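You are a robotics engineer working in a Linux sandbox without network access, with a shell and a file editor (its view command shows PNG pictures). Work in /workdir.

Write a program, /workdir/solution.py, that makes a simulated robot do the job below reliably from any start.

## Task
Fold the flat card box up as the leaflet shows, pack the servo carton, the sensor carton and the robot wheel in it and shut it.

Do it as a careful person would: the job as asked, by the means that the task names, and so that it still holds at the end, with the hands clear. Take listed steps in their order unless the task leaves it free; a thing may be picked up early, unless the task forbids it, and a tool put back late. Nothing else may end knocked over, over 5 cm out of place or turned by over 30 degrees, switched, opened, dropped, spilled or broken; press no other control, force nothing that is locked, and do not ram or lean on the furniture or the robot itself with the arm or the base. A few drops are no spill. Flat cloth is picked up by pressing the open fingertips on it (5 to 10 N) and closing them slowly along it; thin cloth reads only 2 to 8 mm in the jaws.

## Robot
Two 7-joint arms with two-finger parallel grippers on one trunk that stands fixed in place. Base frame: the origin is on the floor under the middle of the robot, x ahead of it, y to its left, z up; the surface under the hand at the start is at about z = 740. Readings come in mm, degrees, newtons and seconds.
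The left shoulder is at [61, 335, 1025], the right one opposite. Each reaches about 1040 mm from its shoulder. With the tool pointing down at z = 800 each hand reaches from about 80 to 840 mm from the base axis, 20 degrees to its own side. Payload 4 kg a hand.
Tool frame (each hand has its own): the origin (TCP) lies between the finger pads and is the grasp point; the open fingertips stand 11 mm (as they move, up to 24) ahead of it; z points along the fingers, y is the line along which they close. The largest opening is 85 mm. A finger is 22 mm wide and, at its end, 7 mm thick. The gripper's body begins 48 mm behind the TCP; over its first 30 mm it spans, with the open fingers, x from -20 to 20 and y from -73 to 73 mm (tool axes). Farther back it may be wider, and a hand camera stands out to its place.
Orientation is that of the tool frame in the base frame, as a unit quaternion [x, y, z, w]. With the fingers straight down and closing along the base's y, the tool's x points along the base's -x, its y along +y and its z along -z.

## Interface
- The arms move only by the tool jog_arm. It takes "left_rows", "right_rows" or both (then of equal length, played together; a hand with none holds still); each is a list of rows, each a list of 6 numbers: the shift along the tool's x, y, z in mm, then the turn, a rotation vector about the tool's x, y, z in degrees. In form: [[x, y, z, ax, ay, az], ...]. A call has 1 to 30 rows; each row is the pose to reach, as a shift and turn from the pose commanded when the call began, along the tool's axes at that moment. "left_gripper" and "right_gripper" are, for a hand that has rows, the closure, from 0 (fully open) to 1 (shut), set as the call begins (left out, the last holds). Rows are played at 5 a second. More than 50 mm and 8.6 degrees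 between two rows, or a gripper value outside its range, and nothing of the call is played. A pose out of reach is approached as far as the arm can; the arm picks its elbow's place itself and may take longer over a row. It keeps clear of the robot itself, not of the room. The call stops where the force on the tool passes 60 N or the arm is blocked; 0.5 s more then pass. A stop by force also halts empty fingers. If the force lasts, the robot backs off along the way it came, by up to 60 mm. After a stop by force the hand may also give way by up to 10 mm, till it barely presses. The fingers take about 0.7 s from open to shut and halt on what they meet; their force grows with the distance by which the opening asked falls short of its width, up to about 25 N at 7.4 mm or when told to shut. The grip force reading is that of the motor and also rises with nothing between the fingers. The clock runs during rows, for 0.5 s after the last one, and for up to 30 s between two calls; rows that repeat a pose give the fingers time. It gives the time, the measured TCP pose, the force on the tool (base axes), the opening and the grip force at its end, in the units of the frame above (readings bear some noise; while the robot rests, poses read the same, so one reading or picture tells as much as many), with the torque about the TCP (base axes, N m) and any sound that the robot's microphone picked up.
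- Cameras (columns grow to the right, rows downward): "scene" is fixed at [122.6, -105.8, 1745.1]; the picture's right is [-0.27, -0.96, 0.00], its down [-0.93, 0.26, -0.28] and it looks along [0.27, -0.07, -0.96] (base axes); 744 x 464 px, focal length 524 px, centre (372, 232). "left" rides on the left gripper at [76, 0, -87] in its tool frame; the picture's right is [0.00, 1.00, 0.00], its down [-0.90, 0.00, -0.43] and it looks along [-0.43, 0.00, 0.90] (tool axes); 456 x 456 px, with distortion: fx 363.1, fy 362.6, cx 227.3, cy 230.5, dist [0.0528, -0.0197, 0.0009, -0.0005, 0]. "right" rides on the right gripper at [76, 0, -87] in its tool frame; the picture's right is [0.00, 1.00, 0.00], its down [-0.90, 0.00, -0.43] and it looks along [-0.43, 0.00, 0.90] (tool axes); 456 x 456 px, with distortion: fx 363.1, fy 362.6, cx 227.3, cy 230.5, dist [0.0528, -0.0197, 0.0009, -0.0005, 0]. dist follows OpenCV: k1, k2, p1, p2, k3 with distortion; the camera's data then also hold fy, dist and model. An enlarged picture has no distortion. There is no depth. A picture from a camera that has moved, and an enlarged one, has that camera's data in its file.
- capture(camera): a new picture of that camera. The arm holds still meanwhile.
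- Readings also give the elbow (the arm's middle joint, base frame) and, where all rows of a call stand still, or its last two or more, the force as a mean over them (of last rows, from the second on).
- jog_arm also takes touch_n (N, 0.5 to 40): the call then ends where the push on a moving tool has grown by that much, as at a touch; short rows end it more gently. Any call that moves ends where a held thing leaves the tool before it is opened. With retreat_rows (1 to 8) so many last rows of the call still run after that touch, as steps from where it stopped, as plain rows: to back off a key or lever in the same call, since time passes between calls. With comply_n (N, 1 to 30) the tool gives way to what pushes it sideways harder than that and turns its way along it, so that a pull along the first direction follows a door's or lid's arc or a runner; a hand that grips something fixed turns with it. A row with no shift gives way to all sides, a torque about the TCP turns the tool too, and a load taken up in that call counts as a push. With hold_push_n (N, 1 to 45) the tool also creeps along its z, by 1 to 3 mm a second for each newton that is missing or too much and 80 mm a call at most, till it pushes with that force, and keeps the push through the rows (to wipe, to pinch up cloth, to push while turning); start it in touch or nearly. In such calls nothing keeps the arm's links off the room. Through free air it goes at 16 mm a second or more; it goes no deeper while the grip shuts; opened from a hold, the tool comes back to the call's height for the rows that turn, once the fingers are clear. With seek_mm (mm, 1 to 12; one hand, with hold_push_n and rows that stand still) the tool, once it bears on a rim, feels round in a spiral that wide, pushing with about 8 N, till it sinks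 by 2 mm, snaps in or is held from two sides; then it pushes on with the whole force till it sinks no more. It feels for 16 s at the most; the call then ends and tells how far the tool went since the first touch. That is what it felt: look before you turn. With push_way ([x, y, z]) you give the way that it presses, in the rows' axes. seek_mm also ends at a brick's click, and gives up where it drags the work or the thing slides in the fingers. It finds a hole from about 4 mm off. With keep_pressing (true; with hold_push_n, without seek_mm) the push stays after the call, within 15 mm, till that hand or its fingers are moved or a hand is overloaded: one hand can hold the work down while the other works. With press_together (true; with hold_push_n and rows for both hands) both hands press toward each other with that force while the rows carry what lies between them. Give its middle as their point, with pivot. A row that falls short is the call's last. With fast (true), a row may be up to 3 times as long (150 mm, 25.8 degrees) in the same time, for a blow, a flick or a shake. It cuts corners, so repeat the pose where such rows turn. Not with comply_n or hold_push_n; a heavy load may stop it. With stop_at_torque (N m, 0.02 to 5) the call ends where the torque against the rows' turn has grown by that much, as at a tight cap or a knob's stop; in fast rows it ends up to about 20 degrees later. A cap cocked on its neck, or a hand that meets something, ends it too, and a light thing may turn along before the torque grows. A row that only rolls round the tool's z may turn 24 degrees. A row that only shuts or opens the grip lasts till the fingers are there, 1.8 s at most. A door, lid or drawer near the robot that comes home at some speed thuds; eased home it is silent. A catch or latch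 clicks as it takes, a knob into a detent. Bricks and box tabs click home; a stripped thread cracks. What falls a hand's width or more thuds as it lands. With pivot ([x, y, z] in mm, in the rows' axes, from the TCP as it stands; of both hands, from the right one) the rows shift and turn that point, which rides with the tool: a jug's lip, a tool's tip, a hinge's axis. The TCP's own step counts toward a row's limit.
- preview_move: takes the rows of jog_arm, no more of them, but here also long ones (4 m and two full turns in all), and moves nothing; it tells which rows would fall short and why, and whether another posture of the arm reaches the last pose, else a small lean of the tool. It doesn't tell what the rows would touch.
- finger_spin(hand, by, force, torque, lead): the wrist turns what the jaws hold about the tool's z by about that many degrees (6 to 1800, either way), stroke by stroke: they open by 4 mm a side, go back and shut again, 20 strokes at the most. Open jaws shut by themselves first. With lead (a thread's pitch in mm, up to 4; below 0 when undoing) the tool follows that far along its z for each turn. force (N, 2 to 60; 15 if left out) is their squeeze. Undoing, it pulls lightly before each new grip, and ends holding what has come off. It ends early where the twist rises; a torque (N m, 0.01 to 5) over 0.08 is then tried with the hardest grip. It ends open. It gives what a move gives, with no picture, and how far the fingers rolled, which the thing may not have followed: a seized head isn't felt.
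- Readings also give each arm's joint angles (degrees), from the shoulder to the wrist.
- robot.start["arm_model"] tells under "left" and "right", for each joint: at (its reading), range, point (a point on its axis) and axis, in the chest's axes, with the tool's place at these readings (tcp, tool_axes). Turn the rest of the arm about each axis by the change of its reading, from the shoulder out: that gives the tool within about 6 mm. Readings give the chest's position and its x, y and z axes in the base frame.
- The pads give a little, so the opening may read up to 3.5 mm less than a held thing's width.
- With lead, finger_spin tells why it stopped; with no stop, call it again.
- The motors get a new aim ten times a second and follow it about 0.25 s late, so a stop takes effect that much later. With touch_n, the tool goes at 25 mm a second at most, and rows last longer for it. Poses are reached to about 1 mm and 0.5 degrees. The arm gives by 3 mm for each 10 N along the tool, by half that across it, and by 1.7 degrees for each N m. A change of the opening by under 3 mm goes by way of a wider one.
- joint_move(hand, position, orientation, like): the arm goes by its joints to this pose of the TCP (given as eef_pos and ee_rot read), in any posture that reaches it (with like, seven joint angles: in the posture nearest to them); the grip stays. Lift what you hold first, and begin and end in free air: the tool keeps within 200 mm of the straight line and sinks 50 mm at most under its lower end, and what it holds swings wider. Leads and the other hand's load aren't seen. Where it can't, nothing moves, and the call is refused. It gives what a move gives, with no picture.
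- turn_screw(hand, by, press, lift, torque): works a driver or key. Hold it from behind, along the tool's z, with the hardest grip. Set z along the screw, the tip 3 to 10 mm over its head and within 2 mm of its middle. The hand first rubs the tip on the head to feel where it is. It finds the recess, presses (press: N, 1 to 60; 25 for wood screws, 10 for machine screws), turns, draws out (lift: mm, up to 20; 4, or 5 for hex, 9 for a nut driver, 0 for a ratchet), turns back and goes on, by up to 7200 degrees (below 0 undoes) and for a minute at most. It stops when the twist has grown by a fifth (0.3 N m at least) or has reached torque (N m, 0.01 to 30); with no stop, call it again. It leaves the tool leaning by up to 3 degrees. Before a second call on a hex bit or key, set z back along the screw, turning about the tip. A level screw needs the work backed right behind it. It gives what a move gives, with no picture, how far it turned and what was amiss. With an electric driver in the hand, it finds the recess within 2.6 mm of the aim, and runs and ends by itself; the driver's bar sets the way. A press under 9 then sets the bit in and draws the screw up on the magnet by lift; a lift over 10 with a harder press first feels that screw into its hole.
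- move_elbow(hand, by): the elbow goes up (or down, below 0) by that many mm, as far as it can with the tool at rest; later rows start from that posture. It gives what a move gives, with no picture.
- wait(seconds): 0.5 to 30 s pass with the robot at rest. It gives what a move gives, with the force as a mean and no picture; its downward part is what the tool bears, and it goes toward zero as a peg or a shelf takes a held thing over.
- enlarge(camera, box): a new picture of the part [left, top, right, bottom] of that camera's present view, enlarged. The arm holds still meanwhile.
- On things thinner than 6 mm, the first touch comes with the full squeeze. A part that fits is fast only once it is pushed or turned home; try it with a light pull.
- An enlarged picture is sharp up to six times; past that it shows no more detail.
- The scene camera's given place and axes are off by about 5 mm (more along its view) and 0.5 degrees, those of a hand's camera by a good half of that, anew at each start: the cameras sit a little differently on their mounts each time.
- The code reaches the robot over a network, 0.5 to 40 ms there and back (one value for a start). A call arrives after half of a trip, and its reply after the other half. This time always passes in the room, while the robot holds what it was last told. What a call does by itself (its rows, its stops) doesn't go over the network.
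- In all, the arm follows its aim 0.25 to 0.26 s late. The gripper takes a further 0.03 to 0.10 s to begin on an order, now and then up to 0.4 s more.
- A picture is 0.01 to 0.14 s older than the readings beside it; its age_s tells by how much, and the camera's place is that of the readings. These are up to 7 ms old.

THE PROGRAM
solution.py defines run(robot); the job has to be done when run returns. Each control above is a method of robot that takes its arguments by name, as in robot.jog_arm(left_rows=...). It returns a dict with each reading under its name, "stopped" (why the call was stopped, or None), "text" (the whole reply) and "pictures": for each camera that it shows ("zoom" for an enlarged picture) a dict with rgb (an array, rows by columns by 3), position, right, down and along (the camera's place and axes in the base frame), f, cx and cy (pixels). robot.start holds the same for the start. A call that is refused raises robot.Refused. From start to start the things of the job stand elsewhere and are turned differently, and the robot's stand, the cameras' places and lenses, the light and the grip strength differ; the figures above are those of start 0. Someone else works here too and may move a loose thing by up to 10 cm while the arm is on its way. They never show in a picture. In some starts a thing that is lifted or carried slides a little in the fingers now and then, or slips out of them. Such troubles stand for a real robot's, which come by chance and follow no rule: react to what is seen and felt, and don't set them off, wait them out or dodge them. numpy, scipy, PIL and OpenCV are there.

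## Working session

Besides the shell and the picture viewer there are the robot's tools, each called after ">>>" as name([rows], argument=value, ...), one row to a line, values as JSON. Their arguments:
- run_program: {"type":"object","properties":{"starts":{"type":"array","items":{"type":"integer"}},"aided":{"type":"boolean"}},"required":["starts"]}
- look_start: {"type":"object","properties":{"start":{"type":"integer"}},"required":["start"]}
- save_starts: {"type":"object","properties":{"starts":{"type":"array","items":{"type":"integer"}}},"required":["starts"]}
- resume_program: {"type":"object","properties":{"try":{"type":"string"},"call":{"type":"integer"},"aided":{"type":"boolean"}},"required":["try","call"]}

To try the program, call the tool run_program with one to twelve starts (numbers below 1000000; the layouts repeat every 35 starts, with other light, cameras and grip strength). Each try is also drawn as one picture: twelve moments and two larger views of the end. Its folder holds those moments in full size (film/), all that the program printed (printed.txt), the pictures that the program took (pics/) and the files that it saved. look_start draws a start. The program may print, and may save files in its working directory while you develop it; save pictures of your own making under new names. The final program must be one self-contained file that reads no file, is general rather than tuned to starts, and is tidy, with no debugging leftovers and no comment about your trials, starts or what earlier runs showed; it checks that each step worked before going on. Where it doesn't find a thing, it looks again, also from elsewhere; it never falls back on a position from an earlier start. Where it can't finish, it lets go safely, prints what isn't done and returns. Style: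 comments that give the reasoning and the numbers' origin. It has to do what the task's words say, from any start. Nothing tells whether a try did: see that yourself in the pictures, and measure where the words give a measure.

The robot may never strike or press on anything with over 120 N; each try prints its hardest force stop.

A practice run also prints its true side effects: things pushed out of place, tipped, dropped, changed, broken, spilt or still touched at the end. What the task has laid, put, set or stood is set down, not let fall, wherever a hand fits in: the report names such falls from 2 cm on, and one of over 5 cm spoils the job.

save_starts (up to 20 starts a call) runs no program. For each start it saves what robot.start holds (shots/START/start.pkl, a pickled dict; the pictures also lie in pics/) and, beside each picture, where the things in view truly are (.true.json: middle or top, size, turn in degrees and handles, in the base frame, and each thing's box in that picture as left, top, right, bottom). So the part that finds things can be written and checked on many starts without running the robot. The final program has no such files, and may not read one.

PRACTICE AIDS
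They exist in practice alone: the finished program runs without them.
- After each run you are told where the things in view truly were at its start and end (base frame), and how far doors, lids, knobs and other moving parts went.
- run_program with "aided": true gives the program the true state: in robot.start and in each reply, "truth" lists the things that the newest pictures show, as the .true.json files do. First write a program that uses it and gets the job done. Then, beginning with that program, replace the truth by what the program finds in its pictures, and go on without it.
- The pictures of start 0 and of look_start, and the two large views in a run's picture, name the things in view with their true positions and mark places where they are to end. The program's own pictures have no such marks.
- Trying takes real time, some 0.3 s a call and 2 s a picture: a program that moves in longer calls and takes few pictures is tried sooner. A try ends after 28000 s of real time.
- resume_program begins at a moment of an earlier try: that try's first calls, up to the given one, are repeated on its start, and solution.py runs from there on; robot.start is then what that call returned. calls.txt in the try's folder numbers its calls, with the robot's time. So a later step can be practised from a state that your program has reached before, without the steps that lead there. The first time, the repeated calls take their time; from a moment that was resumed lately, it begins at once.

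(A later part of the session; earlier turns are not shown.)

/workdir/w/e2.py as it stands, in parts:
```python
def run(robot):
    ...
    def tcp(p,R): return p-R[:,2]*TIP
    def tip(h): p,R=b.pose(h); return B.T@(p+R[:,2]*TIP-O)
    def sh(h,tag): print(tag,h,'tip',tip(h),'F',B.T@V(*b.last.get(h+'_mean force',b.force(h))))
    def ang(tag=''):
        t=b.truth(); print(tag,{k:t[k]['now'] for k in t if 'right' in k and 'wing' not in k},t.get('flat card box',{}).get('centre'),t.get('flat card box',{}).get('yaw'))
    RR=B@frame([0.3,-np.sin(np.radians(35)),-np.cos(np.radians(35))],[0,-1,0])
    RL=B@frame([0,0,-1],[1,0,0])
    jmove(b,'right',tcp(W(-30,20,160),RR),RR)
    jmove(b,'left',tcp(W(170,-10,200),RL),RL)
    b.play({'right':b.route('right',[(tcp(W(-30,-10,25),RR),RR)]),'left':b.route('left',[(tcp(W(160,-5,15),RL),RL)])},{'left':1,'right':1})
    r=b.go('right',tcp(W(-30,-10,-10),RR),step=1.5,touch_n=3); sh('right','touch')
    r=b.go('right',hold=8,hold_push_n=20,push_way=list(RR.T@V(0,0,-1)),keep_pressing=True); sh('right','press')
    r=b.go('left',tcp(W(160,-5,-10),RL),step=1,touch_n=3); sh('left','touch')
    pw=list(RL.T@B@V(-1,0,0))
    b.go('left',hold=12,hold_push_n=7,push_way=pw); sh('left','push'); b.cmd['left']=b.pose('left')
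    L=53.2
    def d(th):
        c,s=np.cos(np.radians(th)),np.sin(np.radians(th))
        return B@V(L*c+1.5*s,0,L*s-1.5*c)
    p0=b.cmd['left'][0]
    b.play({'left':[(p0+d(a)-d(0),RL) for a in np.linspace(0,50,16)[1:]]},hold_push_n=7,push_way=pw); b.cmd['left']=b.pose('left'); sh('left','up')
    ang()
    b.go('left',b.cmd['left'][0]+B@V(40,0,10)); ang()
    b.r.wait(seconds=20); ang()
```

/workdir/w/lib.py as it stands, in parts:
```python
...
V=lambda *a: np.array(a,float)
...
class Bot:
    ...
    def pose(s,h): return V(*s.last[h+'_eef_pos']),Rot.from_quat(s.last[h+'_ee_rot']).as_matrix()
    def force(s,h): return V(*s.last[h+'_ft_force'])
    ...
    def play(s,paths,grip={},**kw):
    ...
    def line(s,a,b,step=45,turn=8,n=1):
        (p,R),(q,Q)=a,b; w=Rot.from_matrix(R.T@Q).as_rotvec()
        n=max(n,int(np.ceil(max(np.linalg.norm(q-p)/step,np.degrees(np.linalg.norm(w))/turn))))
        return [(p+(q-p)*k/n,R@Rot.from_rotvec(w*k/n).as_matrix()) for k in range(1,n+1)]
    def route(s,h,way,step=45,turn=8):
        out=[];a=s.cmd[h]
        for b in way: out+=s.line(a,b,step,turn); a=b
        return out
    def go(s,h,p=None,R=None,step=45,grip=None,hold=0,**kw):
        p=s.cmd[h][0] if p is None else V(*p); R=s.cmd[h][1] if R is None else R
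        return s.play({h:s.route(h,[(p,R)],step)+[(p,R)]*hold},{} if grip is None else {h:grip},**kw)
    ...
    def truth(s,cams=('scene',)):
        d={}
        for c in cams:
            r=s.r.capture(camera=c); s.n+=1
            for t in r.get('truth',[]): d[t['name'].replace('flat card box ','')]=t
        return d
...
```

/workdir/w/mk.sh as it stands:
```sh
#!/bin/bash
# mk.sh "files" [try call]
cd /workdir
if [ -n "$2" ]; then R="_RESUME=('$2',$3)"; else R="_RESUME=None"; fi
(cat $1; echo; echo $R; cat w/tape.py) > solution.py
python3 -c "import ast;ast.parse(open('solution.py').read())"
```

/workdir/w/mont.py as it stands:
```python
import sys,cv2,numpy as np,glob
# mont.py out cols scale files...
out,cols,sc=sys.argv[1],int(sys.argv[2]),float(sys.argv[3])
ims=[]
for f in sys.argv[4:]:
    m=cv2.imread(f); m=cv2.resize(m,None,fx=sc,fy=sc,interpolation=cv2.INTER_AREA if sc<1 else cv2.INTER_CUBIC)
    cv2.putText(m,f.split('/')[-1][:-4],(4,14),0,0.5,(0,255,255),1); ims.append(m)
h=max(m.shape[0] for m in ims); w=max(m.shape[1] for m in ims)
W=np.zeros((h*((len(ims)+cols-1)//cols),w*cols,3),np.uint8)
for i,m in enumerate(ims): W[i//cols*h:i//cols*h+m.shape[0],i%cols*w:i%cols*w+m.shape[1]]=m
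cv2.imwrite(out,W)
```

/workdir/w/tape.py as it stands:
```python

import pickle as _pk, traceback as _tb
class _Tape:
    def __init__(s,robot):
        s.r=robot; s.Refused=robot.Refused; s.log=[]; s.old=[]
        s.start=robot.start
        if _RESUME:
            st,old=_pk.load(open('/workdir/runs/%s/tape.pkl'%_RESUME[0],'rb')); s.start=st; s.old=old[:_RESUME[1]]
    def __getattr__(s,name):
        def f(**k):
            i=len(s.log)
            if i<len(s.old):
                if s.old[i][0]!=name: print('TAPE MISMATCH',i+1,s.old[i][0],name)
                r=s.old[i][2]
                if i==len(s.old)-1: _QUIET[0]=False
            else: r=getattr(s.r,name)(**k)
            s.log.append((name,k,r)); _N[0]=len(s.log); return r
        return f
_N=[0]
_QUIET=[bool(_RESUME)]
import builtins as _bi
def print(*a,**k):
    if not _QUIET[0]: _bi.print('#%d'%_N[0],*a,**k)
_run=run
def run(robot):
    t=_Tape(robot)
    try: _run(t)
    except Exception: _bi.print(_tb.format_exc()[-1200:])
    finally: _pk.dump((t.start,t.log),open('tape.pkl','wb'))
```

>>> run_program(starts=[2], aided=true)

```text
start 2: the program ran to its end; ended at 47 s after 13 calls; force stops 0; side effects: kit box is still touched; picture: runs/014_start2/film.png
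truly, at the start (base frame, mm): flat card box middle [425.0, -216.0, 741.0], turned -177.0 degrees; servo carton middle [411.0, 88.0, 752.0], turned 141.0 degrees; flat card box inside top [425.0, -217.0, 743.0], turned -177.0 degrees; sensor carton middle [248.0, -61.0, 750.0], turned -115.0 degrees; robot wheel middle [561.0, 141.0, 750.0], turned 131.0 degrees; flat card box left side middle [543.0, -210.0, 741.0], turned to 0.0 degrees (shut 90.0, open 0.0); box leaflet middle [697.0, -174.0, 873.0], turned -86.0 degrees; flat card box left back ear middle [548.0, -317.0, 741.0], turned to 0.0 degrees (shut 90.0, open 0.0); flat card box back wall middle [430.0, -324.0, 741.0], turned to -0.0 degrees (shut 90.0, open 0.0); flat card box left front ear middle [538.0, -103.0, 741.0], turned to -0.0 degrees (shut 90.0, open 0.0); flat card box front wall middle [420.0, -107.0, 741.0], turned to -0.0 degrees (shut 90.0, open 0.0); flat card box wall top middle [419.0, -78.0, 741.0], turned to -0.0 degrees (shut 90.0, open 0.0); flat card box right side middle [307.0, -221.0, 741.0], turned to 0.0 degrees (shut 90.0, open 0.0); flat card box lid middle [435.0, -427.0, 741.0], turned to 0.0 degrees (shut 90.0, open 0.0); flat card box left lid wing middle [543.0, -425.0, 741.0], turned to 0.0 degrees (shut 90.0, open 0.0); flat card box right back ear middle [312.0, -329.0, 741.0], turned to 0.0 degrees (shut 90.0, open 0.0)
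truly, at the end (base frame, mm): flat card box middle [427.0, -215.0, 741.0], turned -177.0 degrees; servo carton middle [411.0, 88.0, 752.0], turned 141.0 degrees; flat card box inside top [427.0, -217.0, 743.0], turned -177.0 degrees; sensor carton middle [248.0, -61.0, 750.0], turned -115.0 degrees; robot wheel middle [561.0, 141.0, 750.0], turned 131.0 degrees; flat card box right side middle [309.0, -221.0, 741.0], turned to 0.0 degrees (shut 90.0, open 0.0); flat card box left side middle [545.0, -210.0, 741.0], turned to 0.0 degrees (shut 90.0, open 0.0); flat card box back wall middle [432.0, -323.0, 741.0], turned to 0.0 degrees (shut 90.0, open 0.0); flat card box front wall middle [422.0, -107.0, 741.0], turned to 0.0 degrees (shut 90.0, open 0.0); flat card box right front ear middle [304.0, -113.0, 742.0], turned to -0.0 degrees (shut 90.0, open 0.0); flat card box left back ear middle [550.0, -317.0, 742.0], turned to 0.0 degrees (shut 90.0, open 0.0); flat card box right back ear middle [314.0, -328.0, 741.0], turned to 0.0 degrees (shut 90.0, open 0.0); flat card box left front ear middle [540.0, -102.0, 742.0], turned to 0.0 degrees (shut 90.0, open 0.0); flat card box wall top middle [421.0, -77.0, 742.0], turned to -0.0 degrees (shut 90.0, open 0.0); flat card box inner wall middle [419.0, -48.0, 742.0], turned to -0.0 degrees (shut 90.0, open 0.0); flat card box lid middle [437.0, -426.0, 742.0], turned to -0.0 degrees (shut 90.0, open 0.0)
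truly, parts that move: flat card box left side turns from 90 (shut) to 0 (open) degrees: 0 at the start, 0 to 0 on the way, 0 at the end; flat card box left back ear turns from 90 (shut) to 0 (open) degrees: 0 at the start, 0 to 0 on the way, 0 at the end; flat card box back wall turns from 90 (shut) to 0 (open) degrees: -0 at the start, -0 to -0 on the way, 0 at the end; flat card box left front ear turns from 90 (shut) to 0 (open) degrees: -0 at the start, -0 to -0 on the way, 0 at the end; flat card box front wall turns from 90 (shut) to 0 (open) degrees: -0 at the start, -0 to -0 on the way, 0 at the end; flat card box wall top turns from 90 (shut) to 0 (open) degrees: -0 at the start, -0 to -0 on the way, -0 at the end; flat card box right side turns from 90 (shut) to 0 (open) degrees: 0 at the start, 0 to 0 on the way, 0 at the end; flat card box lid turns from 90 (shut) to 0 (open) degrees: 0 at the start, 0 to 0 on the way, -0 at the end
#1 jm right [-16.6  39.  -11.6  89.6 -23.2  77.6 103.2] [-17.3, 39.2, -13.1, 89.4, -22.3, 77.2, 102.2] None []
#2 jm left [ 68.4  40.5  -3.7  62.7   2.5  76.8 105.2] [67.6, 40.6, -5.7, 62.7, 4.1, 76.8, 104.1] None []
#4    >> ['stopped in row 13 (right hand): the force on the tool changed by as mu']
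#4 touch right tip [-29.1  -9.2   9.6] F [0.1 0.7 1.2]
#5 press right tip [-29.   -9.3   8.7] F [ 2.8  1.9 17.4]
#6    >> ['stopped in row 19 (left hand): the force on the tool changed by as muc']
#6 touch left tip [159.9  -6.3  -0.3] F [0.4 0.1 0.5]
#7 push left tip [153.8  -6.1   0.2] F [ 5.2 -0.4  0.8]
#8 up left tip [105.   -6.2  41.5] F [0.  0.1 0.3]
#9  {'right side': 0.0, 'right front ear': -0.0, 'right back ear': 0.0} [427.0, -215.0, 741.0] -177.0
#11  {'right side': 0.0, 'right front ear': -0.0, 'right back ear': 0.0} [427.0, -215.0, 741.0] -177.0
#13  {'right side': 0.0, 'right front ear': -0.0, 'right back ear': 0.0} [427.0, -215.0, 741.0] -177.0
```

```bash
cd /workdir; python3 - <<'E'
s=open('/workdir/w/e2.py').read()
s=s[:s.index("    p0=b.cmd['left'][0]\n")]
s+='''    last=0
    for th in range(3,46,3):
        p0=b.cmd['left'][0]
        H=(B.T@V(*b.last.get('left_mean force',b.force('left'))))[0]
        c=B@V(-np.clip((7-H)*0.25,-1,1.5),0,0)
        r=b.play({'left':[(p0+d(th)-d(last)+c,RL)]*3}); last=th
        t=b.truth(); now=t['right side']['now']
        print(th,tip('left'),B.T@V(*b.last.get('left_mean force',b.force('left'))),now,'edge z %.1f'%(1.5+L*np.sin(np.radians(now))))
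        if th>6 and now<1: break
'''
open('/workdir/w/e3.py','w').write(s)
E
w/mk.sh "w/lib.py w/e3.py" 014_start2 7
```

```text
(no output)
```

>>> resume_program(try="014_start2", call=7, aided=true)

```text
start 2: the program ran to its end; ended at 29 s after 12 calls; force stops 0; side effects: kit box is still touched; picture: runs/015_start2/film.png
truly, at the start (base frame, mm): flat card box middle [425.0, -216.0, 741.0], turned -177.0 degrees; servo carton middle [411.0, 88.0, 752.0], turned 141.0 degrees; flat card box inside top [425.0, -217.0, 743.0], turned -177.0 degrees; sensor carton middle [248.0, -61.0, 750.0], turned -115.0 degrees; robot wheel middle [561.0, 141.0, 750.0], turned 131.0 degrees; flat card box left side middle [543.0, -210.0, 741.0], turned to 0.0 degrees (shut 90.0, open 0.0); box leaflet middle [697.0, -174.0, 873.0], turned -86.0 degrees; flat card box left back ear middle [548.0, -317.0, 741.0], turned to 0.0 degrees (shut 90.0, open 0.0); flat card box back wall middle [430.0, -324.0, 741.0], turned to -0.0 degrees (shut 90.0, open 0.0); flat card box left front ear middle [538.0, -103.0, 741.0], turned to -0.0 degrees (shut 90.0, open 0.0); flat card box front wall middle [420.0, -107.0, 741.0], turned to -0.0 degrees (shut 90.0, open 0.0); flat card box wall top middle [419.0, -78.0, 741.0], turned to -0.0 degrees (shut 90.0, open 0.0); flat card box right side middle [307.0, -221.0, 741.0], turned to 0.0 degrees (shut 90.0, open 0.0); flat card box lid middle [435.0, -427.0, 741.0], turned to 0.0 degrees (shut 90.0, open 0.0); flat card box left lid wing middle [543.0, -425.0, 741.0], turned to 0.0 degrees (shut 90.0, open 0.0); flat card box right back ear middle [312.0, -329.0, 741.0], turned to 0.0 degrees (shut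 90.0, open 0.0)
truly, at the end (base frame, mm): flat card box middle [428.0, -215.0, 741.0], turned -177.0 degrees; servo carton middle [411.0, 88.0, 752.0], turned 141.0 degrees; flat card box inside top [428.0, -217.0, 743.0], turned -177.0 degrees; sensor carton middle [248.0, -61.0, 750.0], turned -115.0 degrees; robot wheel middle [561.0, 141.0, 750.0], turned 131.0 degrees; flat card box right side middle [310.0, -221.0, 741.0], turned to 0.0 degrees (shut 90.0, open 0.0); flat card box left side middle [546.0, -209.0, 741.0], turned to 0.0 degrees (shut 90.0, open 0.0); flat card box back wall middle [433.0, -323.0, 741.0], turned to 0.0 degrees (shut 90.0, open 0.0); flat card box right front ear middle [304.0, -114.0, 742.0], turned to -0.0 degrees (shut 90.0, open 0.0); flat card box front wall middle [422.0, -107.0, 741.0], turned to 0.0 degrees (shut 90.0, open 0.0); flat card box right back ear middle [315.0, -328.0, 741.0], turned to 0.0 degrees (shut 90.0, open 0.0); flat card box left back ear middle [551.0, -317.0, 742.0], turned to 0.0 degrees (shut 90.0, open 0.0); flat card box left front ear middle [540.0, -102.0, 742.0], turned to 0.0 degrees (shut 90.0, open 0.0); flat card box wall top middle [421.0, -77.0, 742.0], turned to -0.0 degrees (shut 90.0, open 0.0); flat card box inner wall middle [419.0, -48.0, 742.0], turned to -0.0 degrees (shut 90.0, open 0.0); flat card box lid middle [438.0, -426.0, 742.0], turned to -0.0 degrees (shut 90.0, open 0.0)
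truly, parts that move: flat card box left side turns from 90 (shut) to 0 (open) degrees: 0 at the start, 0 to 0 on the way, 0 at the end; flat card box left back ear turns from 90 (shut) to 0 (open) degrees: 0 at the start, 0 to 0 on the way, 0 at the end; flat card box back wall turns from 90 (shut) to 0 (open) degrees: -0 at the start, -0 to -0 on the way, 0 at the end; flat card box left front ear turns from 90 (shut) to 0 (open) degrees: -0 at the start, -0 to -0 on the way, 0 at the end; flat card box front wall turns from 90 (shut) to 0 (open) degrees: -0 at the start, -0 to -0 on the way, 0 at the end; flat card box wall top turns from 90 (shut) to 0 (open) degrees: -0 at the start, -0 to -0 on the way, -0 at the end; flat card box right side turns from 90 (shut) to 0 (open) degrees: 0 at the start, 0 to 10.3 on the way, 0 at the end; flat card box lid turns from 90 (shut) to 0 (open) degrees: 0 at the start, 0 to 0 on the way, -0 at the end
#7 push left tip [153.8  -6.1   0.2] F [ 5.2 -0.4  0.8]
#9 3 [153.3  -5.7   0.1] [ 7.  -0.3  0.1] 0.3 edge z 1.8
#11 6 [152.9  -6.1   3.4] [ 6.2  1.1 -1.1] 3.8 edge z 5.0
#13 9 [152.6  -6.3   6.2] [ 5.9  1.1 -1.2] 6.7 edge z 7.7
#15 12 [151.9  -7.    9.6] [ 6.2  0.7 -2.2] 9.0 edge z 9.8
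#17 15 [151.6  -7.1  11.3] [ 6.2  0.2 -2. ] 10.3 edge z 11.0
#19 18 [144.5  -6.3  16. ] [ 1.  -0.5 -0.3] 0.0 edge z 1.5
```

```bash
cd /workdir; python3 - <<'E'
s=open('/workdir/w/e3.py').read()
s=s.replace("hold_push_n=20","hold_push_n=35").replace("hold=12,hold_push_n=7","hold=14,hold_push_n=16").replace("(7-H)","(16-H)").replace("range(3,46,3)","range(4,70,4)")
s=s.replace("print(th,tip('left'),B.T@V(*b.last.get('left_mean force',b.force('left'))),now,'edge z %.1f'%(1.5+L*np.sin(np.radians(now))))",
"F=B.T@V(*b.last.get('left_mean force',b.force('left'))); a=np.radians(now); print(tip('left'),F,now,'ez %.1f T %.1f'%(1.5+L*np.sin(a),F[0]*np.sin(a)-F[2]*np.cos(a)))")
s+='''    b.go('left',b.cmd['left'][0]+B@V(40,0,10)); ang()
    b.r.wait(seconds=20); ang()
'''
open('/workdir/w/e3.py','w').write(s)
E
w/mk.sh "w/lib.py w/e3.py" 014_start2 4
```

```text
(no output)
```

>>> resume_program(try="014_start2", call=4, aided=true)

```text
start 2: the program ran to its end; ended at 39 s after 31 calls; force stops 0; side effects: kit box is still touched; kit box right side is still touched; picture: runs/016_start2/film.png
truly, at the start (base frame, mm): flat card box middle [425.0, -216.0, 741.0], turned -177.0 degrees; servo carton middle [411.0, 88.0, 752.0], turned 141.0 degrees; flat card box inside top [425.0, -217.0, 743.0], turned -177.0 degrees; sensor carton middle [248.0, -61.0, 750.0], turned -115.0 degrees; robot wheel middle [561.0, 141.0, 750.0], turned 131.0 degrees; flat card box left side middle [543.0, -210.0, 741.0], turned to 0.0 degrees (shut 90.0, open 0.0); box leaflet middle [697.0, -174.0, 873.0], turned -86.0 degrees; flat card box left back ear middle [548.0, -317.0, 741.0], turned to 0.0 degrees (shut 90.0, open 0.0); flat card box back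 wall middle [430.0, -324.0, 741.0], turned to -0.0 degrees (shut 90.0, open 0.0); flat card box left front ear middle [538.0, -103.0, 741.0], turned to -0.0 degrees (shut 90.0, open 0.0); flat card box front wall middle [420.0, -107.0, 741.0], turned to -0.0 degrees (shut 90.0, open 0.0); flat card box wall top middle [419.0, -78.0, 741.0], turned to -0.0 degrees (shut 90.0, open 0.0); flat card box right side middle [307.0, -221.0, 741.0], turned to 0.0 degrees (shut 90.0, open 0.0); flat card box lid middle [435.0, -427.0, 741.0], turned to 0.0 degrees (shut 90.0, open 0.0); flat card box left lid wing middle [543.0, -425.0, 741.0], turned to 0.0 degrees (shut 90.0, open 0.0); flat card box right back ear middle [312.0, -329.0, 741.0], turned to 0.0 degrees (shut 90.0, open 0.0)
truly, at the end (base frame, mm): flat card box middle [432.0, -215.0, 741.0], turned -177.0 degrees; servo carton middle [411.0, 88.0, 752.0], turned 141.0 degrees; flat card box inside top [432.0, -217.0, 743.0], turned -177.0 degrees; sensor carton middle [248.0, -61.0, 750.0], turned -115.0 degrees; robot wheel middle [561.0, 141.0, 750.0], turned 131.0 degrees; flat card box right side middle [334.0, -221.0, 767.0], turned to 75.6 degrees (shut 90.0, open 0.0); flat card box left side middle [550.0, -208.0, 741.0], turned to 0.1 degrees (shut 90.0, open 0.0); flat card box back wall middle [438.0, -323.0, 741.0], turned to 0.1 degrees (shut 90.0, open 0.0); flat card box right front ear middle [328.0, -113.0, 767.0], turned to -0.0 degrees (shut 90.0, open 0.0); flat card box front wall middle [426.0, -107.0, 742.0], turned to 0.0 degrees (shut 90.0, open 0.0); flat card box right back ear middle [340.0, -328.0, 767.0], turned to 0.1 degrees (shut 90.0, open 0.0); flat card box left back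 ear middle [556.0, -316.0, 741.0], turned to 0.1 degrees (shut 90.0, open 0.0); flat card box left front ear middle [544.0, -101.0, 742.0], turned to 0.0 degrees (shut 90.0, open 0.0); flat card box wall top middle [424.0, -77.0, 742.0], turned to -0.0 degrees (shut 90.0, open 0.0); flat card box inner wall middle [423.0, -48.0, 742.0], turned to -0.0 degrees (shut 90.0, open 0.0); flat card box lid middle [444.0, -426.0, 742.0], turned to -0.1 degrees (shut 90.0, open 0.0)
truly, parts that move: flat card box left side turns from 90 (shut) to 0 (open) degrees: 0 at the start, 0 to 0.1 on the way, 0.1 at the end; flat card box left back ear turns from 90 (shut) to 0 (open) degrees: 0 at the start, 0 to 0.1 on the way, 0.1 at the end; flat card box back wall turns from 90 (shut) to 0 (open) degrees: -0 at the start, -0 to 0.1 on the way, 0.1 at the end; flat card box left front ear turns from 90 (shut) to 0 (open) degrees: -0 at the start, -0 to -0 on the way, 0 at the end; flat card box front wall turns from 90 (shut) to 0 (open) degrees: -0 at the start, -0 to -0 on the way, 0 at the end; flat card box wall top turns from 90 (shut) to 0 (open) degrees: -0 at the start, -0 to -0 on the way, -0 at the end; flat card box right side turns from 90 (shut) to 0 (open) degrees: 0 at the start, 0 to 75.6 on the way, 75.6 at the end; flat card box lid turns from 90 (shut) to 0 (open) degrees: 0 at the start, -0.1 to 0 on the way, -0.1 at the end
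#4    >> ['stopped in row 13 (right hand): the force on the tool changed by as mu']
#4 touch right tip [-29.1  -9.2   9.6] F [0.1 0.7 1.2]
#5 press right tip [-28.9  -9.2   8.5] F [ 4.4  2.4 29.2]
#6    >> ['stopped in row 20 (left hand): the force on the tool changed by as muc']
#6 touch left tip [160.2  -6.7  -0.1] F [-0.5 -0.5 -0.1]
#7 push left tip [150.5  -6.1   0.3] F [12.4 -1.6  2.9]
#9 [149.2  -5.8   0.7] [15.5 -1.  -0.8] 0.5 ez 2.0 T 0.9
#11 [148.8  -5.8   4.4] [15.  -0.1 -0.2] 4.7 ez 5.9 T 1.4
#13 [148.3  -5.9   8.2] [13.8  0.1 -0.8] 8.7 ez 9.5 T 2.9
#15 [147.3  -5.8  12.8] [14.8  0.1 -0.3] 13.9 ez 14.3 T 3.9
#17 [146.1  -5.9  16.8] [14.7 -0.6  0.3] 18.4 ez 18.3 T 4.3
#19 [144.2  -6.   21.5] [14.9 -1.1  1.7] 23.9 ez 23.1 T 4.5
#21 [142.3  -5.7  25. ] [15.9 -3.1  3. ] 28.1 ez 26.6 T 4.8
#23 [139.4  -5.8  29.9] [15.2 -3.6  5.2] 34.3 ez 31.5 T 4.2
#25 [136.7  -5.7  33.8] [13.  -2.2  5.2] 39.4 ez 35.3 T 4.2
#27 [133.5  -5.4  37.7] [13.6 -2.7  7.5] 45.0 ez 39.1 T 4.3
#29 [128.9  -5.5  41.9] [12.3 -4.1  9. ] 51.8 ez 43.3 T 4.0
#31 [123.4  -5.7  45.4] [ 9.9 -3.4  9.1] 58.5 ez 46.9 T 3.7
#33 [116.4  -5.7  49.1] [ 8.3 -3.7 10.8] 67.6 ez 50.7 T 3.6
Traceback (most recent call last):
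  File "solution.py", line 171, in run
    try: _run(t)
         ~~~~^^^
  File "solution.py", line 138, in run
    t=b.truth(); now=t['right side']['now']
                     ~^^^^^^^^^^^^^^
KeyError: 'right side'
```

```bash
cd /workdir
python3 - <<'E'
s=open('/workdir/w/e3.py').read()
s=s.replace("range(4,70,4)","range(4,53,4)")
s=s[:s.index("    b.go('left',b.cmd['left'][0]+B@V(40,0,10)); ang()")]
s+='''    def ang(tag=''):
        t=b.truth(('scene','right')); print(tag,t.get('right side',{}).get('now'),t.get('flat card box',{}).get('centre'),t.get('flat card box',{}).get('yaw')); return t
    b.go('left',b.cmd['left'][0]+B@V(40,0,10)); t=ang()
    b.r.wait(seconds=5); ang('5s')
    b.r.wait(seconds=25); ang('30s')
    O=V(*t['flat card box']['centre'][:2],740)
    b.go('left',tcp(W(175,-5,25),RL))
    for th in (90,105,120):
        a=np.radians(th); z=28
        x=91.5+(z-1.5)/np.tan(a)+1.5/np.sin(a)+11
        b.go('left',tcp(W(x,-5,z),RL),step=8,hold=3); sh('left',th); ang('held')
        b.go('left',tcp(W(150,-5,z),RL),step=15); ang('rel')
        b.r.wait(seconds=20); ang('20s')
'''
open('/workdir/w/e3.py','w').write(s)
E
w/mk.sh "w/lib.py w/e3.py" 016_start2 33
```

```text
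(no output)
```

>>> resume_program(try="016_start2", call=33, aided=true)

```text
start 2: the program ran to its end; ended at 145 s after 37 calls; force stops 0; side effects: kit box is still touched; picture: runs/017_start2/film.png
truly, at the start (base frame, mm): flat card box middle [425.0, -216.0, 741.0], turned -177.0 degrees; servo carton middle [411.0, 88.0, 752.0], turned 141.0 degrees; flat card box inside top [425.0, -217.0, 743.0], turned -177.0 degrees; sensor carton middle [248.0, -61.0, 750.0], turned -115.0 degrees; robot wheel middle [561.0, 141.0, 750.0], turned 131.0 degrees; flat card box left side middle [543.0, -210.0, 741.0], turned to 0.0 degrees (shut 90.0, open 0.0); box leaflet middle [697.0, -174.0, 873.0], turned -86.0 degrees; flat card box left back ear middle [548.0, -317.0, 741.0], turned to 0.0 degrees (shut 90.0, open 0.0); flat card box back wall middle [430.0, -324.0, 741.0], turned to -0.0 degrees (shut 90.0, open 0.0); flat card box left front ear middle [538.0, -103.0, 741.0], turned to -0.0 degrees (shut 90.0, open 0.0); flat card box front wall middle [420.0, -107.0, 741.0], turned to -0.0 degrees (shut 90.0, open 0.0); flat card box wall top middle [419.0, -78.0, 741.0], turned to -0.0 degrees (shut 90.0, open 0.0); flat card box right side middle [307.0, -221.0, 741.0], turned to 0.0 degrees (shut 90.0, open 0.0); flat card box lid middle [435.0, -427.0, 741.0], turned to 0.0 degrees (shut 90.0, open 0.0); flat card box left lid wing middle [543.0, -425.0, 741.0], turned to 0.0 degrees (shut 90.0, open 0.0); flat card box right back ear middle [312.0, -329.0, 741.0], turned to 0.0 degrees (shut 90.0, open 0.0)
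truly, at the end (base frame, mm): flat card box middle [431.0, -215.0, 741.0], turned -177.0 degrees; servo carton middle [411.0, 88.0, 752.0], turned 141.0 degrees; flat card box inside top [432.0, -217.0, 743.0], turned -177.0 degrees; sensor carton middle [248.0, -61.0, 750.0], turned -115.0 degrees; robot wheel middle [561.0, 141.0, 750.0], turned 131.0 degrees; flat card box right side middle [331.0, -221.0, 767.0], turned to 69.9 degrees (shut 90.0, open 0.0); flat card box left side middle [549.0, -208.0, 742.0], turned to 0.1 degrees (shut 90.0, open 0.0); flat card box right front ear middle [325.0, -113.0, 766.0], turned to -0.0 degrees (shut 90.0, open 0.0); flat card box back wall middle [438.0, -323.0, 741.0], turned to 0.1 degrees (shut 90.0, open 0.0); flat card box front wall middle [425.0, -107.0, 741.0], turned to 0.0 degrees (shut 90.0, open 0.0); flat card box right back ear middle [337.0, -328.0, 766.0], turned to -0.1 degrees (shut 90.0, open 0.0); flat card box left back ear middle [555.0, -316.0, 742.0], turned to 0.1 degrees (shut 90.0, open 0.0); flat card box left front ear middle [543.0, -101.0, 742.0], turned to 0.0 degrees (shut 90.0, open 0.0); flat card box wall top middle [424.0, -77.0, 742.0], turned to -0.0 degrees (shut 90.0, open 0.0); flat card box inner wall middle [422.0, -48.0, 742.0], turned to -0.0 degrees (shut 90.0, open 0.0); flat card box lid middle [443.0, -426.0, 742.0], turned to -0.1 degrees (shut 90.0, open 0.0)
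truly, parts that move: flat card box left side turns from 90 (shut) to 0 (open) degrees: 0 at the start, 0 to 0.1 on the way, 0.1 at the end; flat card box left back ear turns from 90 (shut) to 0 (open) degrees: 0 at the start, 0 to 0.1 on the way, 0.1 at the end; flat card box back wall turns from 90 (shut) to 0 (open) degrees: -0 at the start, -0 to 0.1 on the way, 0.1 at the end; flat card box left front ear turns from 90 (shut) to 0 (open) degrees: -0 at the start, -0 to -0 on the way, 0 at the end; flat card box front wall turns from 90 (shut) to 0 (open) degrees: -0 at the start, -0 to -0 on the way, 0 at the end; flat card box wall top turns from 90 (shut) to 0 (open) degrees: -0 at the start, -0 to -0 on the way, -0 at the end; flat card box right side turns from 90 (shut) to 0 (open) degrees: 0 at the start, 0 to 134 on the way, 69.9 at the end; flat card box lid turns from 90 (shut) to 0 (open) degrees: 0 at the start, -0.1 to 0 on the way, -0.1 at the end
#33 [116.4  -5.7  49.1] [ 8.3 -3.7 10.8] 67.6 ez 50.7 T 3.6
#36  32.0 [432.0, -215.0, 741.0] -177.0
#39 5s 32.0 [432.0, -215.0, 741.0] -177.0
#42 30s 31.9 [432.0, -215.0, 741.0] -177.0
#44 90 left tip [96.1 -5.9 28.8] F [ 5.4  0.9 -0.1]
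#46 held 106.0 [432.0, -215.0, 741.0] -177.0
#49 rel 53.6 [432.0, -215.0, 741.0] -177.0
#52 20s 53.5 [432.0, -215.0, 741.0] -177.0
#53 105 left tip [85.4 -5.3 29.7] F [4.6 0.6 0.4]
#55 held 123.6 [432.0, -215.0, 741.0] -177.0
#58 rel 63.1 [432.0, -215.0, 741.0] -177.0
#61 20s 63.1 [432.0, -215.0, 741.0] -177.0
#62 120 left tip [77.9 -6.1 29. ] F [3.6 0.  1.3]
#64 held 134.0 [432.0, -215.0, 741.0] -177.0
#67 rel 69.9 [432.0, -215.0, 741.0] -177.0
#70 20s 69.9 [431.0, -215.0, 741.0] -177.0
```

```bash
cd /workdir
python3 - <<'E'
s=open('/workdir/w/e3.py').read()
s+='''    b.cmd['left']=b.pose('left')
    b.go('left',tcp(W(78,-5,29),RL),step=8,hold=3); ang('held'); b.r.wait(seconds=30); ang('held30')
    b.go('left',tcp(W(150,-5,29),RL),step=15); ang('rel')
    # holder leaves partly
    b.go('left',tcp(W(90,-5,45),RL),step=8); 
    b.go('left',tcp(W(68,-5,30),RL),step=6); sh('left','x'); ang('held')
    b.go('left',tcp(W(58,-5,12),RL),step=4,hold=3); sh('left','x'); ang('held')
    b.go('left',tcp(W(58,-5,-2),RL),step=2,touch_n=12); sh('left','x');b.go('left',hold=3); sh('left','x'); ang('held')
    b.play({'left':b.route('left',[(tcp(W(62,-5,30),RL),RL),(tcp(W(85,-5,50),RL),RL),(tcp(W(130,-5,60),RL),RL)],step=8)}); ang('rel')
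    b.cmd['left']=b.pose('left')
    b.play({'left':b.route('left',[(tcp(W(130,-5,45),RL),RL),(tcp(W(90,-5,45),RL),RL),(tcp(W(68,-5,30),RL),RL),(tcp(W(58,-5,12),RL),RL)],step=8)})
    b.go('left',tcp(W(58,-5,-2),RL),step=2,touch_n=30); b.go('left',hold=3); sh('left','x'); b.r.wait(seconds=20); ang('held')
    b.play({'left':b.route('left',[(tcp(W(62,-5,30),RL),RL),(tcp(W(85,-5,50),RL),RL),(tcp(W(130,-5,60),RL),RL)],step=8)}); ang('rel')
'''
open('/workdir/w/e3.py','w').write(s)
E
w/mk.sh "w/lib.py w/e3.py" 017_start2 70
```

```text
(no output)
```

>>> resume_program(try="017_start2", call=70, aided=true)

```text
start 2: the program ran to its end; ended at 224 s after 32 calls; force stops 0; side effects: kit box is still touched; picture: runs/018_start2/film.png
truly, at the start (base frame, mm): flat card box middle [425.0, -216.0, 741.0], turned -177.0 degrees; servo carton middle [411.0, 88.0, 752.0], turned 141.0 degrees; flat card box inside top [425.0, -217.0, 743.0], turned -177.0 degrees; sensor carton middle [248.0, -61.0, 750.0], turned -115.0 degrees; robot wheel middle [561.0, 141.0, 750.0], turned 131.0 degrees; flat card box left side middle [543.0, -210.0, 741.0], turned to 0.0 degrees (shut 90.0, open 0.0); box leaflet middle [697.0, -174.0, 873.0], turned -86.0 degrees; flat card box left back ear middle [548.0, -317.0, 741.0], turned to 0.0 degrees (shut 90.0, open 0.0); flat card box back wall middle [430.0, -324.0, 741.0], turned to -0.0 degrees (shut 90.0, open 0.0); flat card box left front ear middle [538.0, -103.0, 741.0], turned to -0.0 degrees (shut 90.0, open 0.0); flat card box front wall middle [420.0, -107.0, 741.0], turned to -0.0 degrees (shut 90.0, open 0.0); flat card box wall top middle [419.0, -78.0, 741.0], turned to -0.0 degrees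 (shut 90.0, open 0.0); flat card box right side middle [307.0, -221.0, 741.0], turned to 0.0 degrees (shut 90.0, open 0.0); flat card box lid middle [435.0, -427.0, 741.0], turned to 0.0 degrees (shut 90.0, open 0.0); flat card box left lid wing middle [543.0, -425.0, 741.0], turned to 0.0 degrees (shut 90.0, open 0.0); flat card box right back ear middle [312.0, -329.0, 741.0], turned to 0.0 degrees (shut 90.0, open 0.0)
truly, at the end (base frame, mm): flat card box middle [432.0, -215.0, 741.0], turned -177.0 degrees; servo carton middle [411.0, 88.0, 752.0], turned 141.0 degrees; flat card box inside top [432.0, -217.0, 743.0], turned -177.0 degrees; sensor carton middle [248.0, -61.0, 750.0], turned -115.0 degrees; robot wheel middle [561.0, 141.0, 750.0], turned 131.0 degrees; flat card box right side middle [344.0, -221.0, 768.0], turned to 97.0 degrees (shut 90.0, open 0.0); flat card box left side middle [550.0, -208.0, 742.0], turned to 0.2 degrees (shut 90.0, open 0.0); flat card box right front ear middle [317.0, -123.0, 770.0], turned to -45.2 degrees (shut 90.0, open 0.0); flat card box back wall middle [438.0, -323.0, 741.0], turned to 0.1 degrees (shut 90.0, open 0.0); flat card box front wall middle [425.0, -107.0, 742.0], turned to 0.0 degrees (shut 90.0, open 0.0); flat card box right back ear middle [329.0, -321.0, 770.0], turned to -45.2 degrees (shut 90.0, open 0.0); flat card box left back ear middle [556.0, -316.0, 742.0], turned to 0.2 degrees (shut 90.0, open 0.0); flat card box left front ear middle [543.0, -101.0, 742.0], turned to -0.0 degrees (shut 90.0, open 0.0); flat card box wall top middle [424.0, -77.0, 742.0], turned to -0.0 degrees (shut 90.0, open 0.0); flat card box inner wall middle [422.0, -48.0, 742.0], turned to -0.0 degrees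 (shut 90.0, open 0.0); flat card box lid middle [445.0, -426.0, 742.0], turned to -0.1 degrees (shut 90.0, open 0.0)
truly, parts that move: flat card box left side turns from 90 (shut) to 0 (open) degrees: 0 at the start, 0 to 0.2 on the way, 0.2 at the end; flat card box left back ear turns from 90 (shut) to 0 (open) degrees: 0 at the start, 0 to 0.2 on the way, 0.2 at the end; flat card box back wall turns from 90 (shut) to 0 (open) degrees: -0 at the start, -0 to 0.2 on the way, 0.1 at the end; flat card box left front ear turns from 90 (shut) to 0 (open) degrees: -0 at the start, -0 to -0 on the way, -0 at the end; flat card box front wall turns from 90 (shut) to 0 (open) degrees: -0 at the start, -0 to -0 on the way, 0 at the end; flat card box wall top turns from 90 (shut) to 0 (open) degrees: -0 at the start, -0 to -0 on the way, -0 at the end; flat card box right side turns from 90 (shut) to 0 (open) degrees: 0 at the start, 0 to 162 on the way, 97 at the end; flat card box lid turns from 90 (shut) to 0 (open) degrees: 0 at the start, -0.1 to 0 on the way, -0.1 at the end
#70 20s 69.9 [431.0, -215.0, 741.0] -177.0
#73 held 131.3 [431.0, -215.0, 741.0] -177.0
#76 held30 131.6 [432.0, -215.0, 741.0] -177.0
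#79 rel 77.2 [432.0, -215.0, 741.0] -177.0
#81 x left tip [70.8 -4.9 32.9] F [ 4.5 -1.8  3.5]
#83 held 136.9 [432.0, -215.0, 741.0] -177.0
#84 x left tip [61.  -5.1 18.5] F [ 8.6 -7.5 16.5]
#86 held 159.2 [432.0, -215.0, 741.0] -177.0
#87    >> ['stopped in row 6 (left hand): the force on the tool changed by as much']
#87 x left tip [60.8 -4.7 19. ] F [ 4.2 -2.7  6.8]
#88 x left tip [60.5 -4.4 18.6] F [ 5.1 -3.1  6.4]
#90 held 158.8 [432.0, -215.0, 741.0] -177.0
#93 rel 91.4 [432.0, -215.0, 741.0] -177.0
#96 x left tip [59.9 -5.2 15.9] F [  9.3 -10.8  30.8]
#99 held 162.0 [432.0, -215.0, 741.0] -177.0
#102 rel 97.0 [432.0, -215.0, 741.0] -177.0
```

```bash
cd /workdir
python3 - <<'E'
s=open('/workdir/w/e3.py').read()
s=s[:s.index("    # holder leaves partly")]
s+='''    for n in (1,2,4,8):
        b.go('left',tcp(W(80,-5,29),RL),step=8,hold=3)
        for i in range(n): b.r.wait(seconds=30)
        t=ang('held %d'%(30*n)); sh('left',[t[k]['now'] for k in t if 'right' in k and 'ear' in k])
        b.go('left',tcp(W(150,-5,29),RL),step=15); ang('rel')
    b.r.wait(seconds=30);b.r.wait(seconds=30); ang('60s')
'''
open('/workdir/w/e4.py','w').write(s)
E
w/mk.sh "w/lib.py w/e4.py" 018_start2 79
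```

```text
(no output)
```

>>> resume_program(try="018_start2", call=79, aided=true)

```text
start 2: the program ran to its end; ended at 718 s after 43 calls; force stops 0; side effects: kit box is still touched; picture: runs/019_start2/film.png
truly, at the start (base frame, mm): flat card box middle [425.0, -216.0, 741.0], turned -177.0 degrees; servo carton middle [411.0, 88.0, 752.0], turned 141.0 degrees; flat card box inside top [425.0, -217.0, 743.0], turned -177.0 degrees; sensor carton middle [248.0, -61.0, 750.0], turned -115.0 degrees; robot wheel middle [561.0, 141.0, 750.0], turned 131.0 degrees; flat card box left side middle [543.0, -210.0, 741.0], turned to 0.0 degrees (shut 90.0, open 0.0); box leaflet middle [697.0, -174.0, 873.0], turned -86.0 degrees; flat card box left back ear middle [548.0, -317.0, 741.0], turned to 0.0 degrees (shut 90.0, open 0.0); flat card box back wall middle [430.0, -324.0, 741.0], turned to -0.0 degrees (shut 90.0, open 0.0); flat card box left front ear middle [538.0, -103.0, 741.0], turned to -0.0 degrees (shut 90.0, open 0.0); flat card box front wall middle [420.0, -107.0, 741.0], turned to -0.0 degrees (shut 90.0, open 0.0); flat card box wall top middle [419.0, -78.0, 741.0], turned to -0.0 degrees (shut 90.0, open 0.0); flat card box right side middle [307.0, -221.0, 741.0], turned to 0.0 degrees (shut 90.0, open 0.0); flat card box lid middle [435.0, -427.0, 741.0], turned to 0.0 degrees (shut 90.0, open 0.0); flat card box left lid wing middle [543.0, -425.0, 741.0], turned to 0.0 degrees (shut 90.0, open 0.0); flat card box right back ear middle [312.0, -329.0, 741.0], turned to 0.0 degrees (shut 90.0, open 0.0)
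truly, at the end (base frame, mm): flat card box middle [432.0, -214.0, 741.0], turned -177.0 degrees; servo carton middle [411.0, 88.0, 752.0], turned 141.0 degrees; flat card box inside top [432.0, -216.0, 743.0], turned -177.0 degrees; sensor carton middle [248.0, -61.0, 750.0], turned -115.0 degrees; robot wheel middle [561.0, 141.0, 750.0], turned 131.0 degrees; flat card box right side middle [334.0, -220.0, 767.0], turned to 77.1 degrees (shut 90.0, open 0.0); flat card box left side middle [549.0, -208.0, 742.0], turned to 0.3 degrees (shut 90.0, open 0.0); flat card box back wall middle [438.0, -322.0, 741.0], turned to 0.1 degrees (shut 90.0, open 0.0); flat card box right front ear middle [328.0, -112.0, 767.0], turned to 0.0 degrees (shut 90.0, open 0.0); flat card box front wall middle [425.0, -106.0, 742.0], turned to 0.0 degrees (shut 90.0, open 0.0); flat card box right back ear middle [340.0, -327.0, 767.0], turned to -0.0 degrees (shut 90.0, open 0.0); flat card box left back ear middle [555.0, -315.0, 742.0], turned to 0.3 degrees (shut 90.0, open 0.0); flat card box left front ear middle [543.0, -100.0, 742.0], turned to -0.0 degrees (shut 90.0, open 0.0); flat card box wall top middle [424.0, -76.0, 742.0], turned to -0.0 degrees (shut 90.0, open 0.0); flat card box inner wall middle [422.0, -47.0, 742.0], turned to -0.0 degrees (shut 90.0, open 0.0); flat card box lid middle [443.0, -425.0, 742.0], turned to -0.1 degrees (shut 90.0, open 0.0)
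truly, parts that move: flat card box left side turns from 90 (shut) to 0 (open) degrees: 0 at the start, 0 to 0.3 on the way, 0.3 at the end; flat card box left back ear turns from 90 (shut) to 0 (open) degrees: 0 at the start, 0 to 0.3 on the way, 0.3 at the end; flat card box back wall turns from 90 (shut) to 0 (open) degrees: -0 at the start, -0 to 0.1 on the way, 0.1 at the end; flat card box left front ear turns from 90 (shut) to 0 (open) degrees: -0 at the start, -0 to -0 on the way, -0 at the end; flat card box front wall turns from 90 (shut) to 0 (open) degrees: -0 at the start, -0 to -0 on the way, 0 at the end; flat card box wall top turns from 90 (shut) to 0 (open) degrees: -0 at the start, -0 to -0 on the way, -0 at the end; flat card box right side turns from 90 (shut) to 0 (open) degrees: 0 at the start, 0 to 131.6 on the way, 77.1 at the end; flat card box lid turns from 90 (shut) to 0 (open) degrees: 0 at the start, -0.1 to 0 on the way, -0.1 at the end
#79 rel 77.2 [432.0, -215.0, 741.0] -177.0
#83 held 30 130.8 [432.0, -215.0, 741.0] -177.0
#83 [-0.0, -0.1] left tip [80.9 -4.5 28.8] F [3.1 0.2 1. ]
#86 rel 77.2 [432.0, -215.0, 741.0] -177.0
#91 held 60 129.4 [432.0, -215.0, 741.0] -177.0
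#91 [0.0, -0.1] left tip [81.3 -5.7 29.9] F [3.1 0.3 0.8]
#94 rel 77.2 [432.0, -215.0, 741.0] -177.0
#101 held 120 129.0 [432.0, -214.0, 741.0] -177.0
#101 [0.0, -0.1] left tip [81.5 -4.8 29.5] F [2.7 0.1 0.7]
#104 rel 77.2 [432.0, -214.0, 741.0] -177.0
#115 held 240 127.0 [432.0, -214.0, 741.0] -177.0
#115 [0.0, -0.0] left tip [82.8 -4.8 30.1] F [3.2 0.3 0.8]
#118 rel 77.2 [432.0, -214.0, 741.0] -177.0
#122 60s 77.1 [432.0, -214.0, 741.0] -177.0
```

```bash
cd /workdir
python3 - <<'E'
import sys; sys.path.insert(0,'/workdir/w')
from lib import *
st,log=pickle.load(open('/workdir/runs/018_start2/tape.pkl','rb'))
for i,(n,k,r) in enumerate(log):
    if i+1 in (4,5,6,7,8,14,20,32,34,44,81,84): print(i+1,n,V(*r['right_eef_pos']),V(*r['right_ft_force']),r.get('right_still pressing with'),r['time'])
    if n=='capture' and i>70 and k['camera']=='scene': print(i+1,{t['name'][14:]:t['now'] for t in r['truth'] if 'now' in t and 'right' in t['name']})
import json
# table edges from scene pictures
for n in range(35):
    s=pickle.load(open(f'/workdir/shots/{n}/start.pkl','rb')); p=s['pictures']['scene']
    X,Y=np.meshgrid(np.arange(950,0,-3.),np.arange(500,-950,-3.),indexing='ij')
    d=np.stack([X,Y,X*0+741],-1)-p['position']; z=d@p['along']
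    w=cv2.remap(p['rgb'],(d@p['right']/z*p['f']+p['cx']).astype('f'),(d@p['down']/z*p['f']+p['cy']).astype('f'),1)
    for x in (200,400,600): cv2.line(w,(0,(950-x)//3),(500,(950-x)//3),(255,0,0),1)
    for y in (200,0,-200,-400,-600): cv2.line(w,((500-y)//3,0),((500-y)//3,400),(255,0,0) if y else (255,255,0),1)
    cv2.imwrite(f'/workdir/w/o{n:02d}.png',w[...,::-1])
E
python3 w/mont.py w/m.png 5 0.75 w/o??.png
```

```text
4 jog_arm [ 461.2 -218.1  768.4] [-0.1 -0.7  1.2] None 11.9
5 jog_arm [ 461.1 -218.2  767.2] [-4.8 -3.2 35. ] 35 14.4
6 jog_arm [ 461.2 -218.2  767.2] [-4.6 -3.3 34.8] 35 18.9
7 jog_arm [ 465.4 -217.9  767.1] [ 2.3 -1.8 33.7] 35 22.4
8 jog_arm [ 466.8 -217.8  767.1] [ 2.9 -2.3 35.1] 35 23.6
14 jog_arm [ 467.1 -217.7  767.1] [ 2.4 -0.9 34.7] 35 27.1
20 jog_arm [ 467.4 -217.8  767. ] [ 3.   0.2 34.9] 35 30.6
32 jog_arm [ 467.7 -217.8  767. ] [ 3.9 -1.8 34.2] 35 37.5
34 jog_arm [ 467.6 -217.7  767.1] [ 3.4 -1.9 35.3] 35 38.7
44 jog_arm [ 467.3 -217.6  767.1] [ 4.2 -1.7 34.6] 35 73.6
72 {'right side': 131.3, 'right front ear': -0.0, 'right back ear': -0.1}
75 {'right side': 131.6, 'right front ear': -0.0, 'right back ear': -0.1}
78 {'right side': 77.2, 'right front ear': -0.0, 'right back ear': -0.1}
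81 jog_arm [ 467.  -217.3  767.1] [ 2.3 -1.3 34.8] 35 184.0
82 {'right side': 136.9, 'right front ear': -3.6, 'right back ear': -3.6}
84 jog_arm [ 467.  -217.3  767.1] [ 2.5 -0.8 34.3] 35 186.4
85 {'right side': 159.1, 'right front ear': -70.7, 'right back ear': -70.6}
89 {'right side': 158.8, 'right front ear': -72.7, 'right back ear': -72.7}
92 {'right side': 91.4, 'right front ear': -37.8, 'right back ear': -37.8}
98 {'right side': 162.0, 'right front ear': -78.9, 'right back ear': -78.9}
101 {'right side': 97.0, 'right front ear': -45.2, 'right back ear': -45.2}
```

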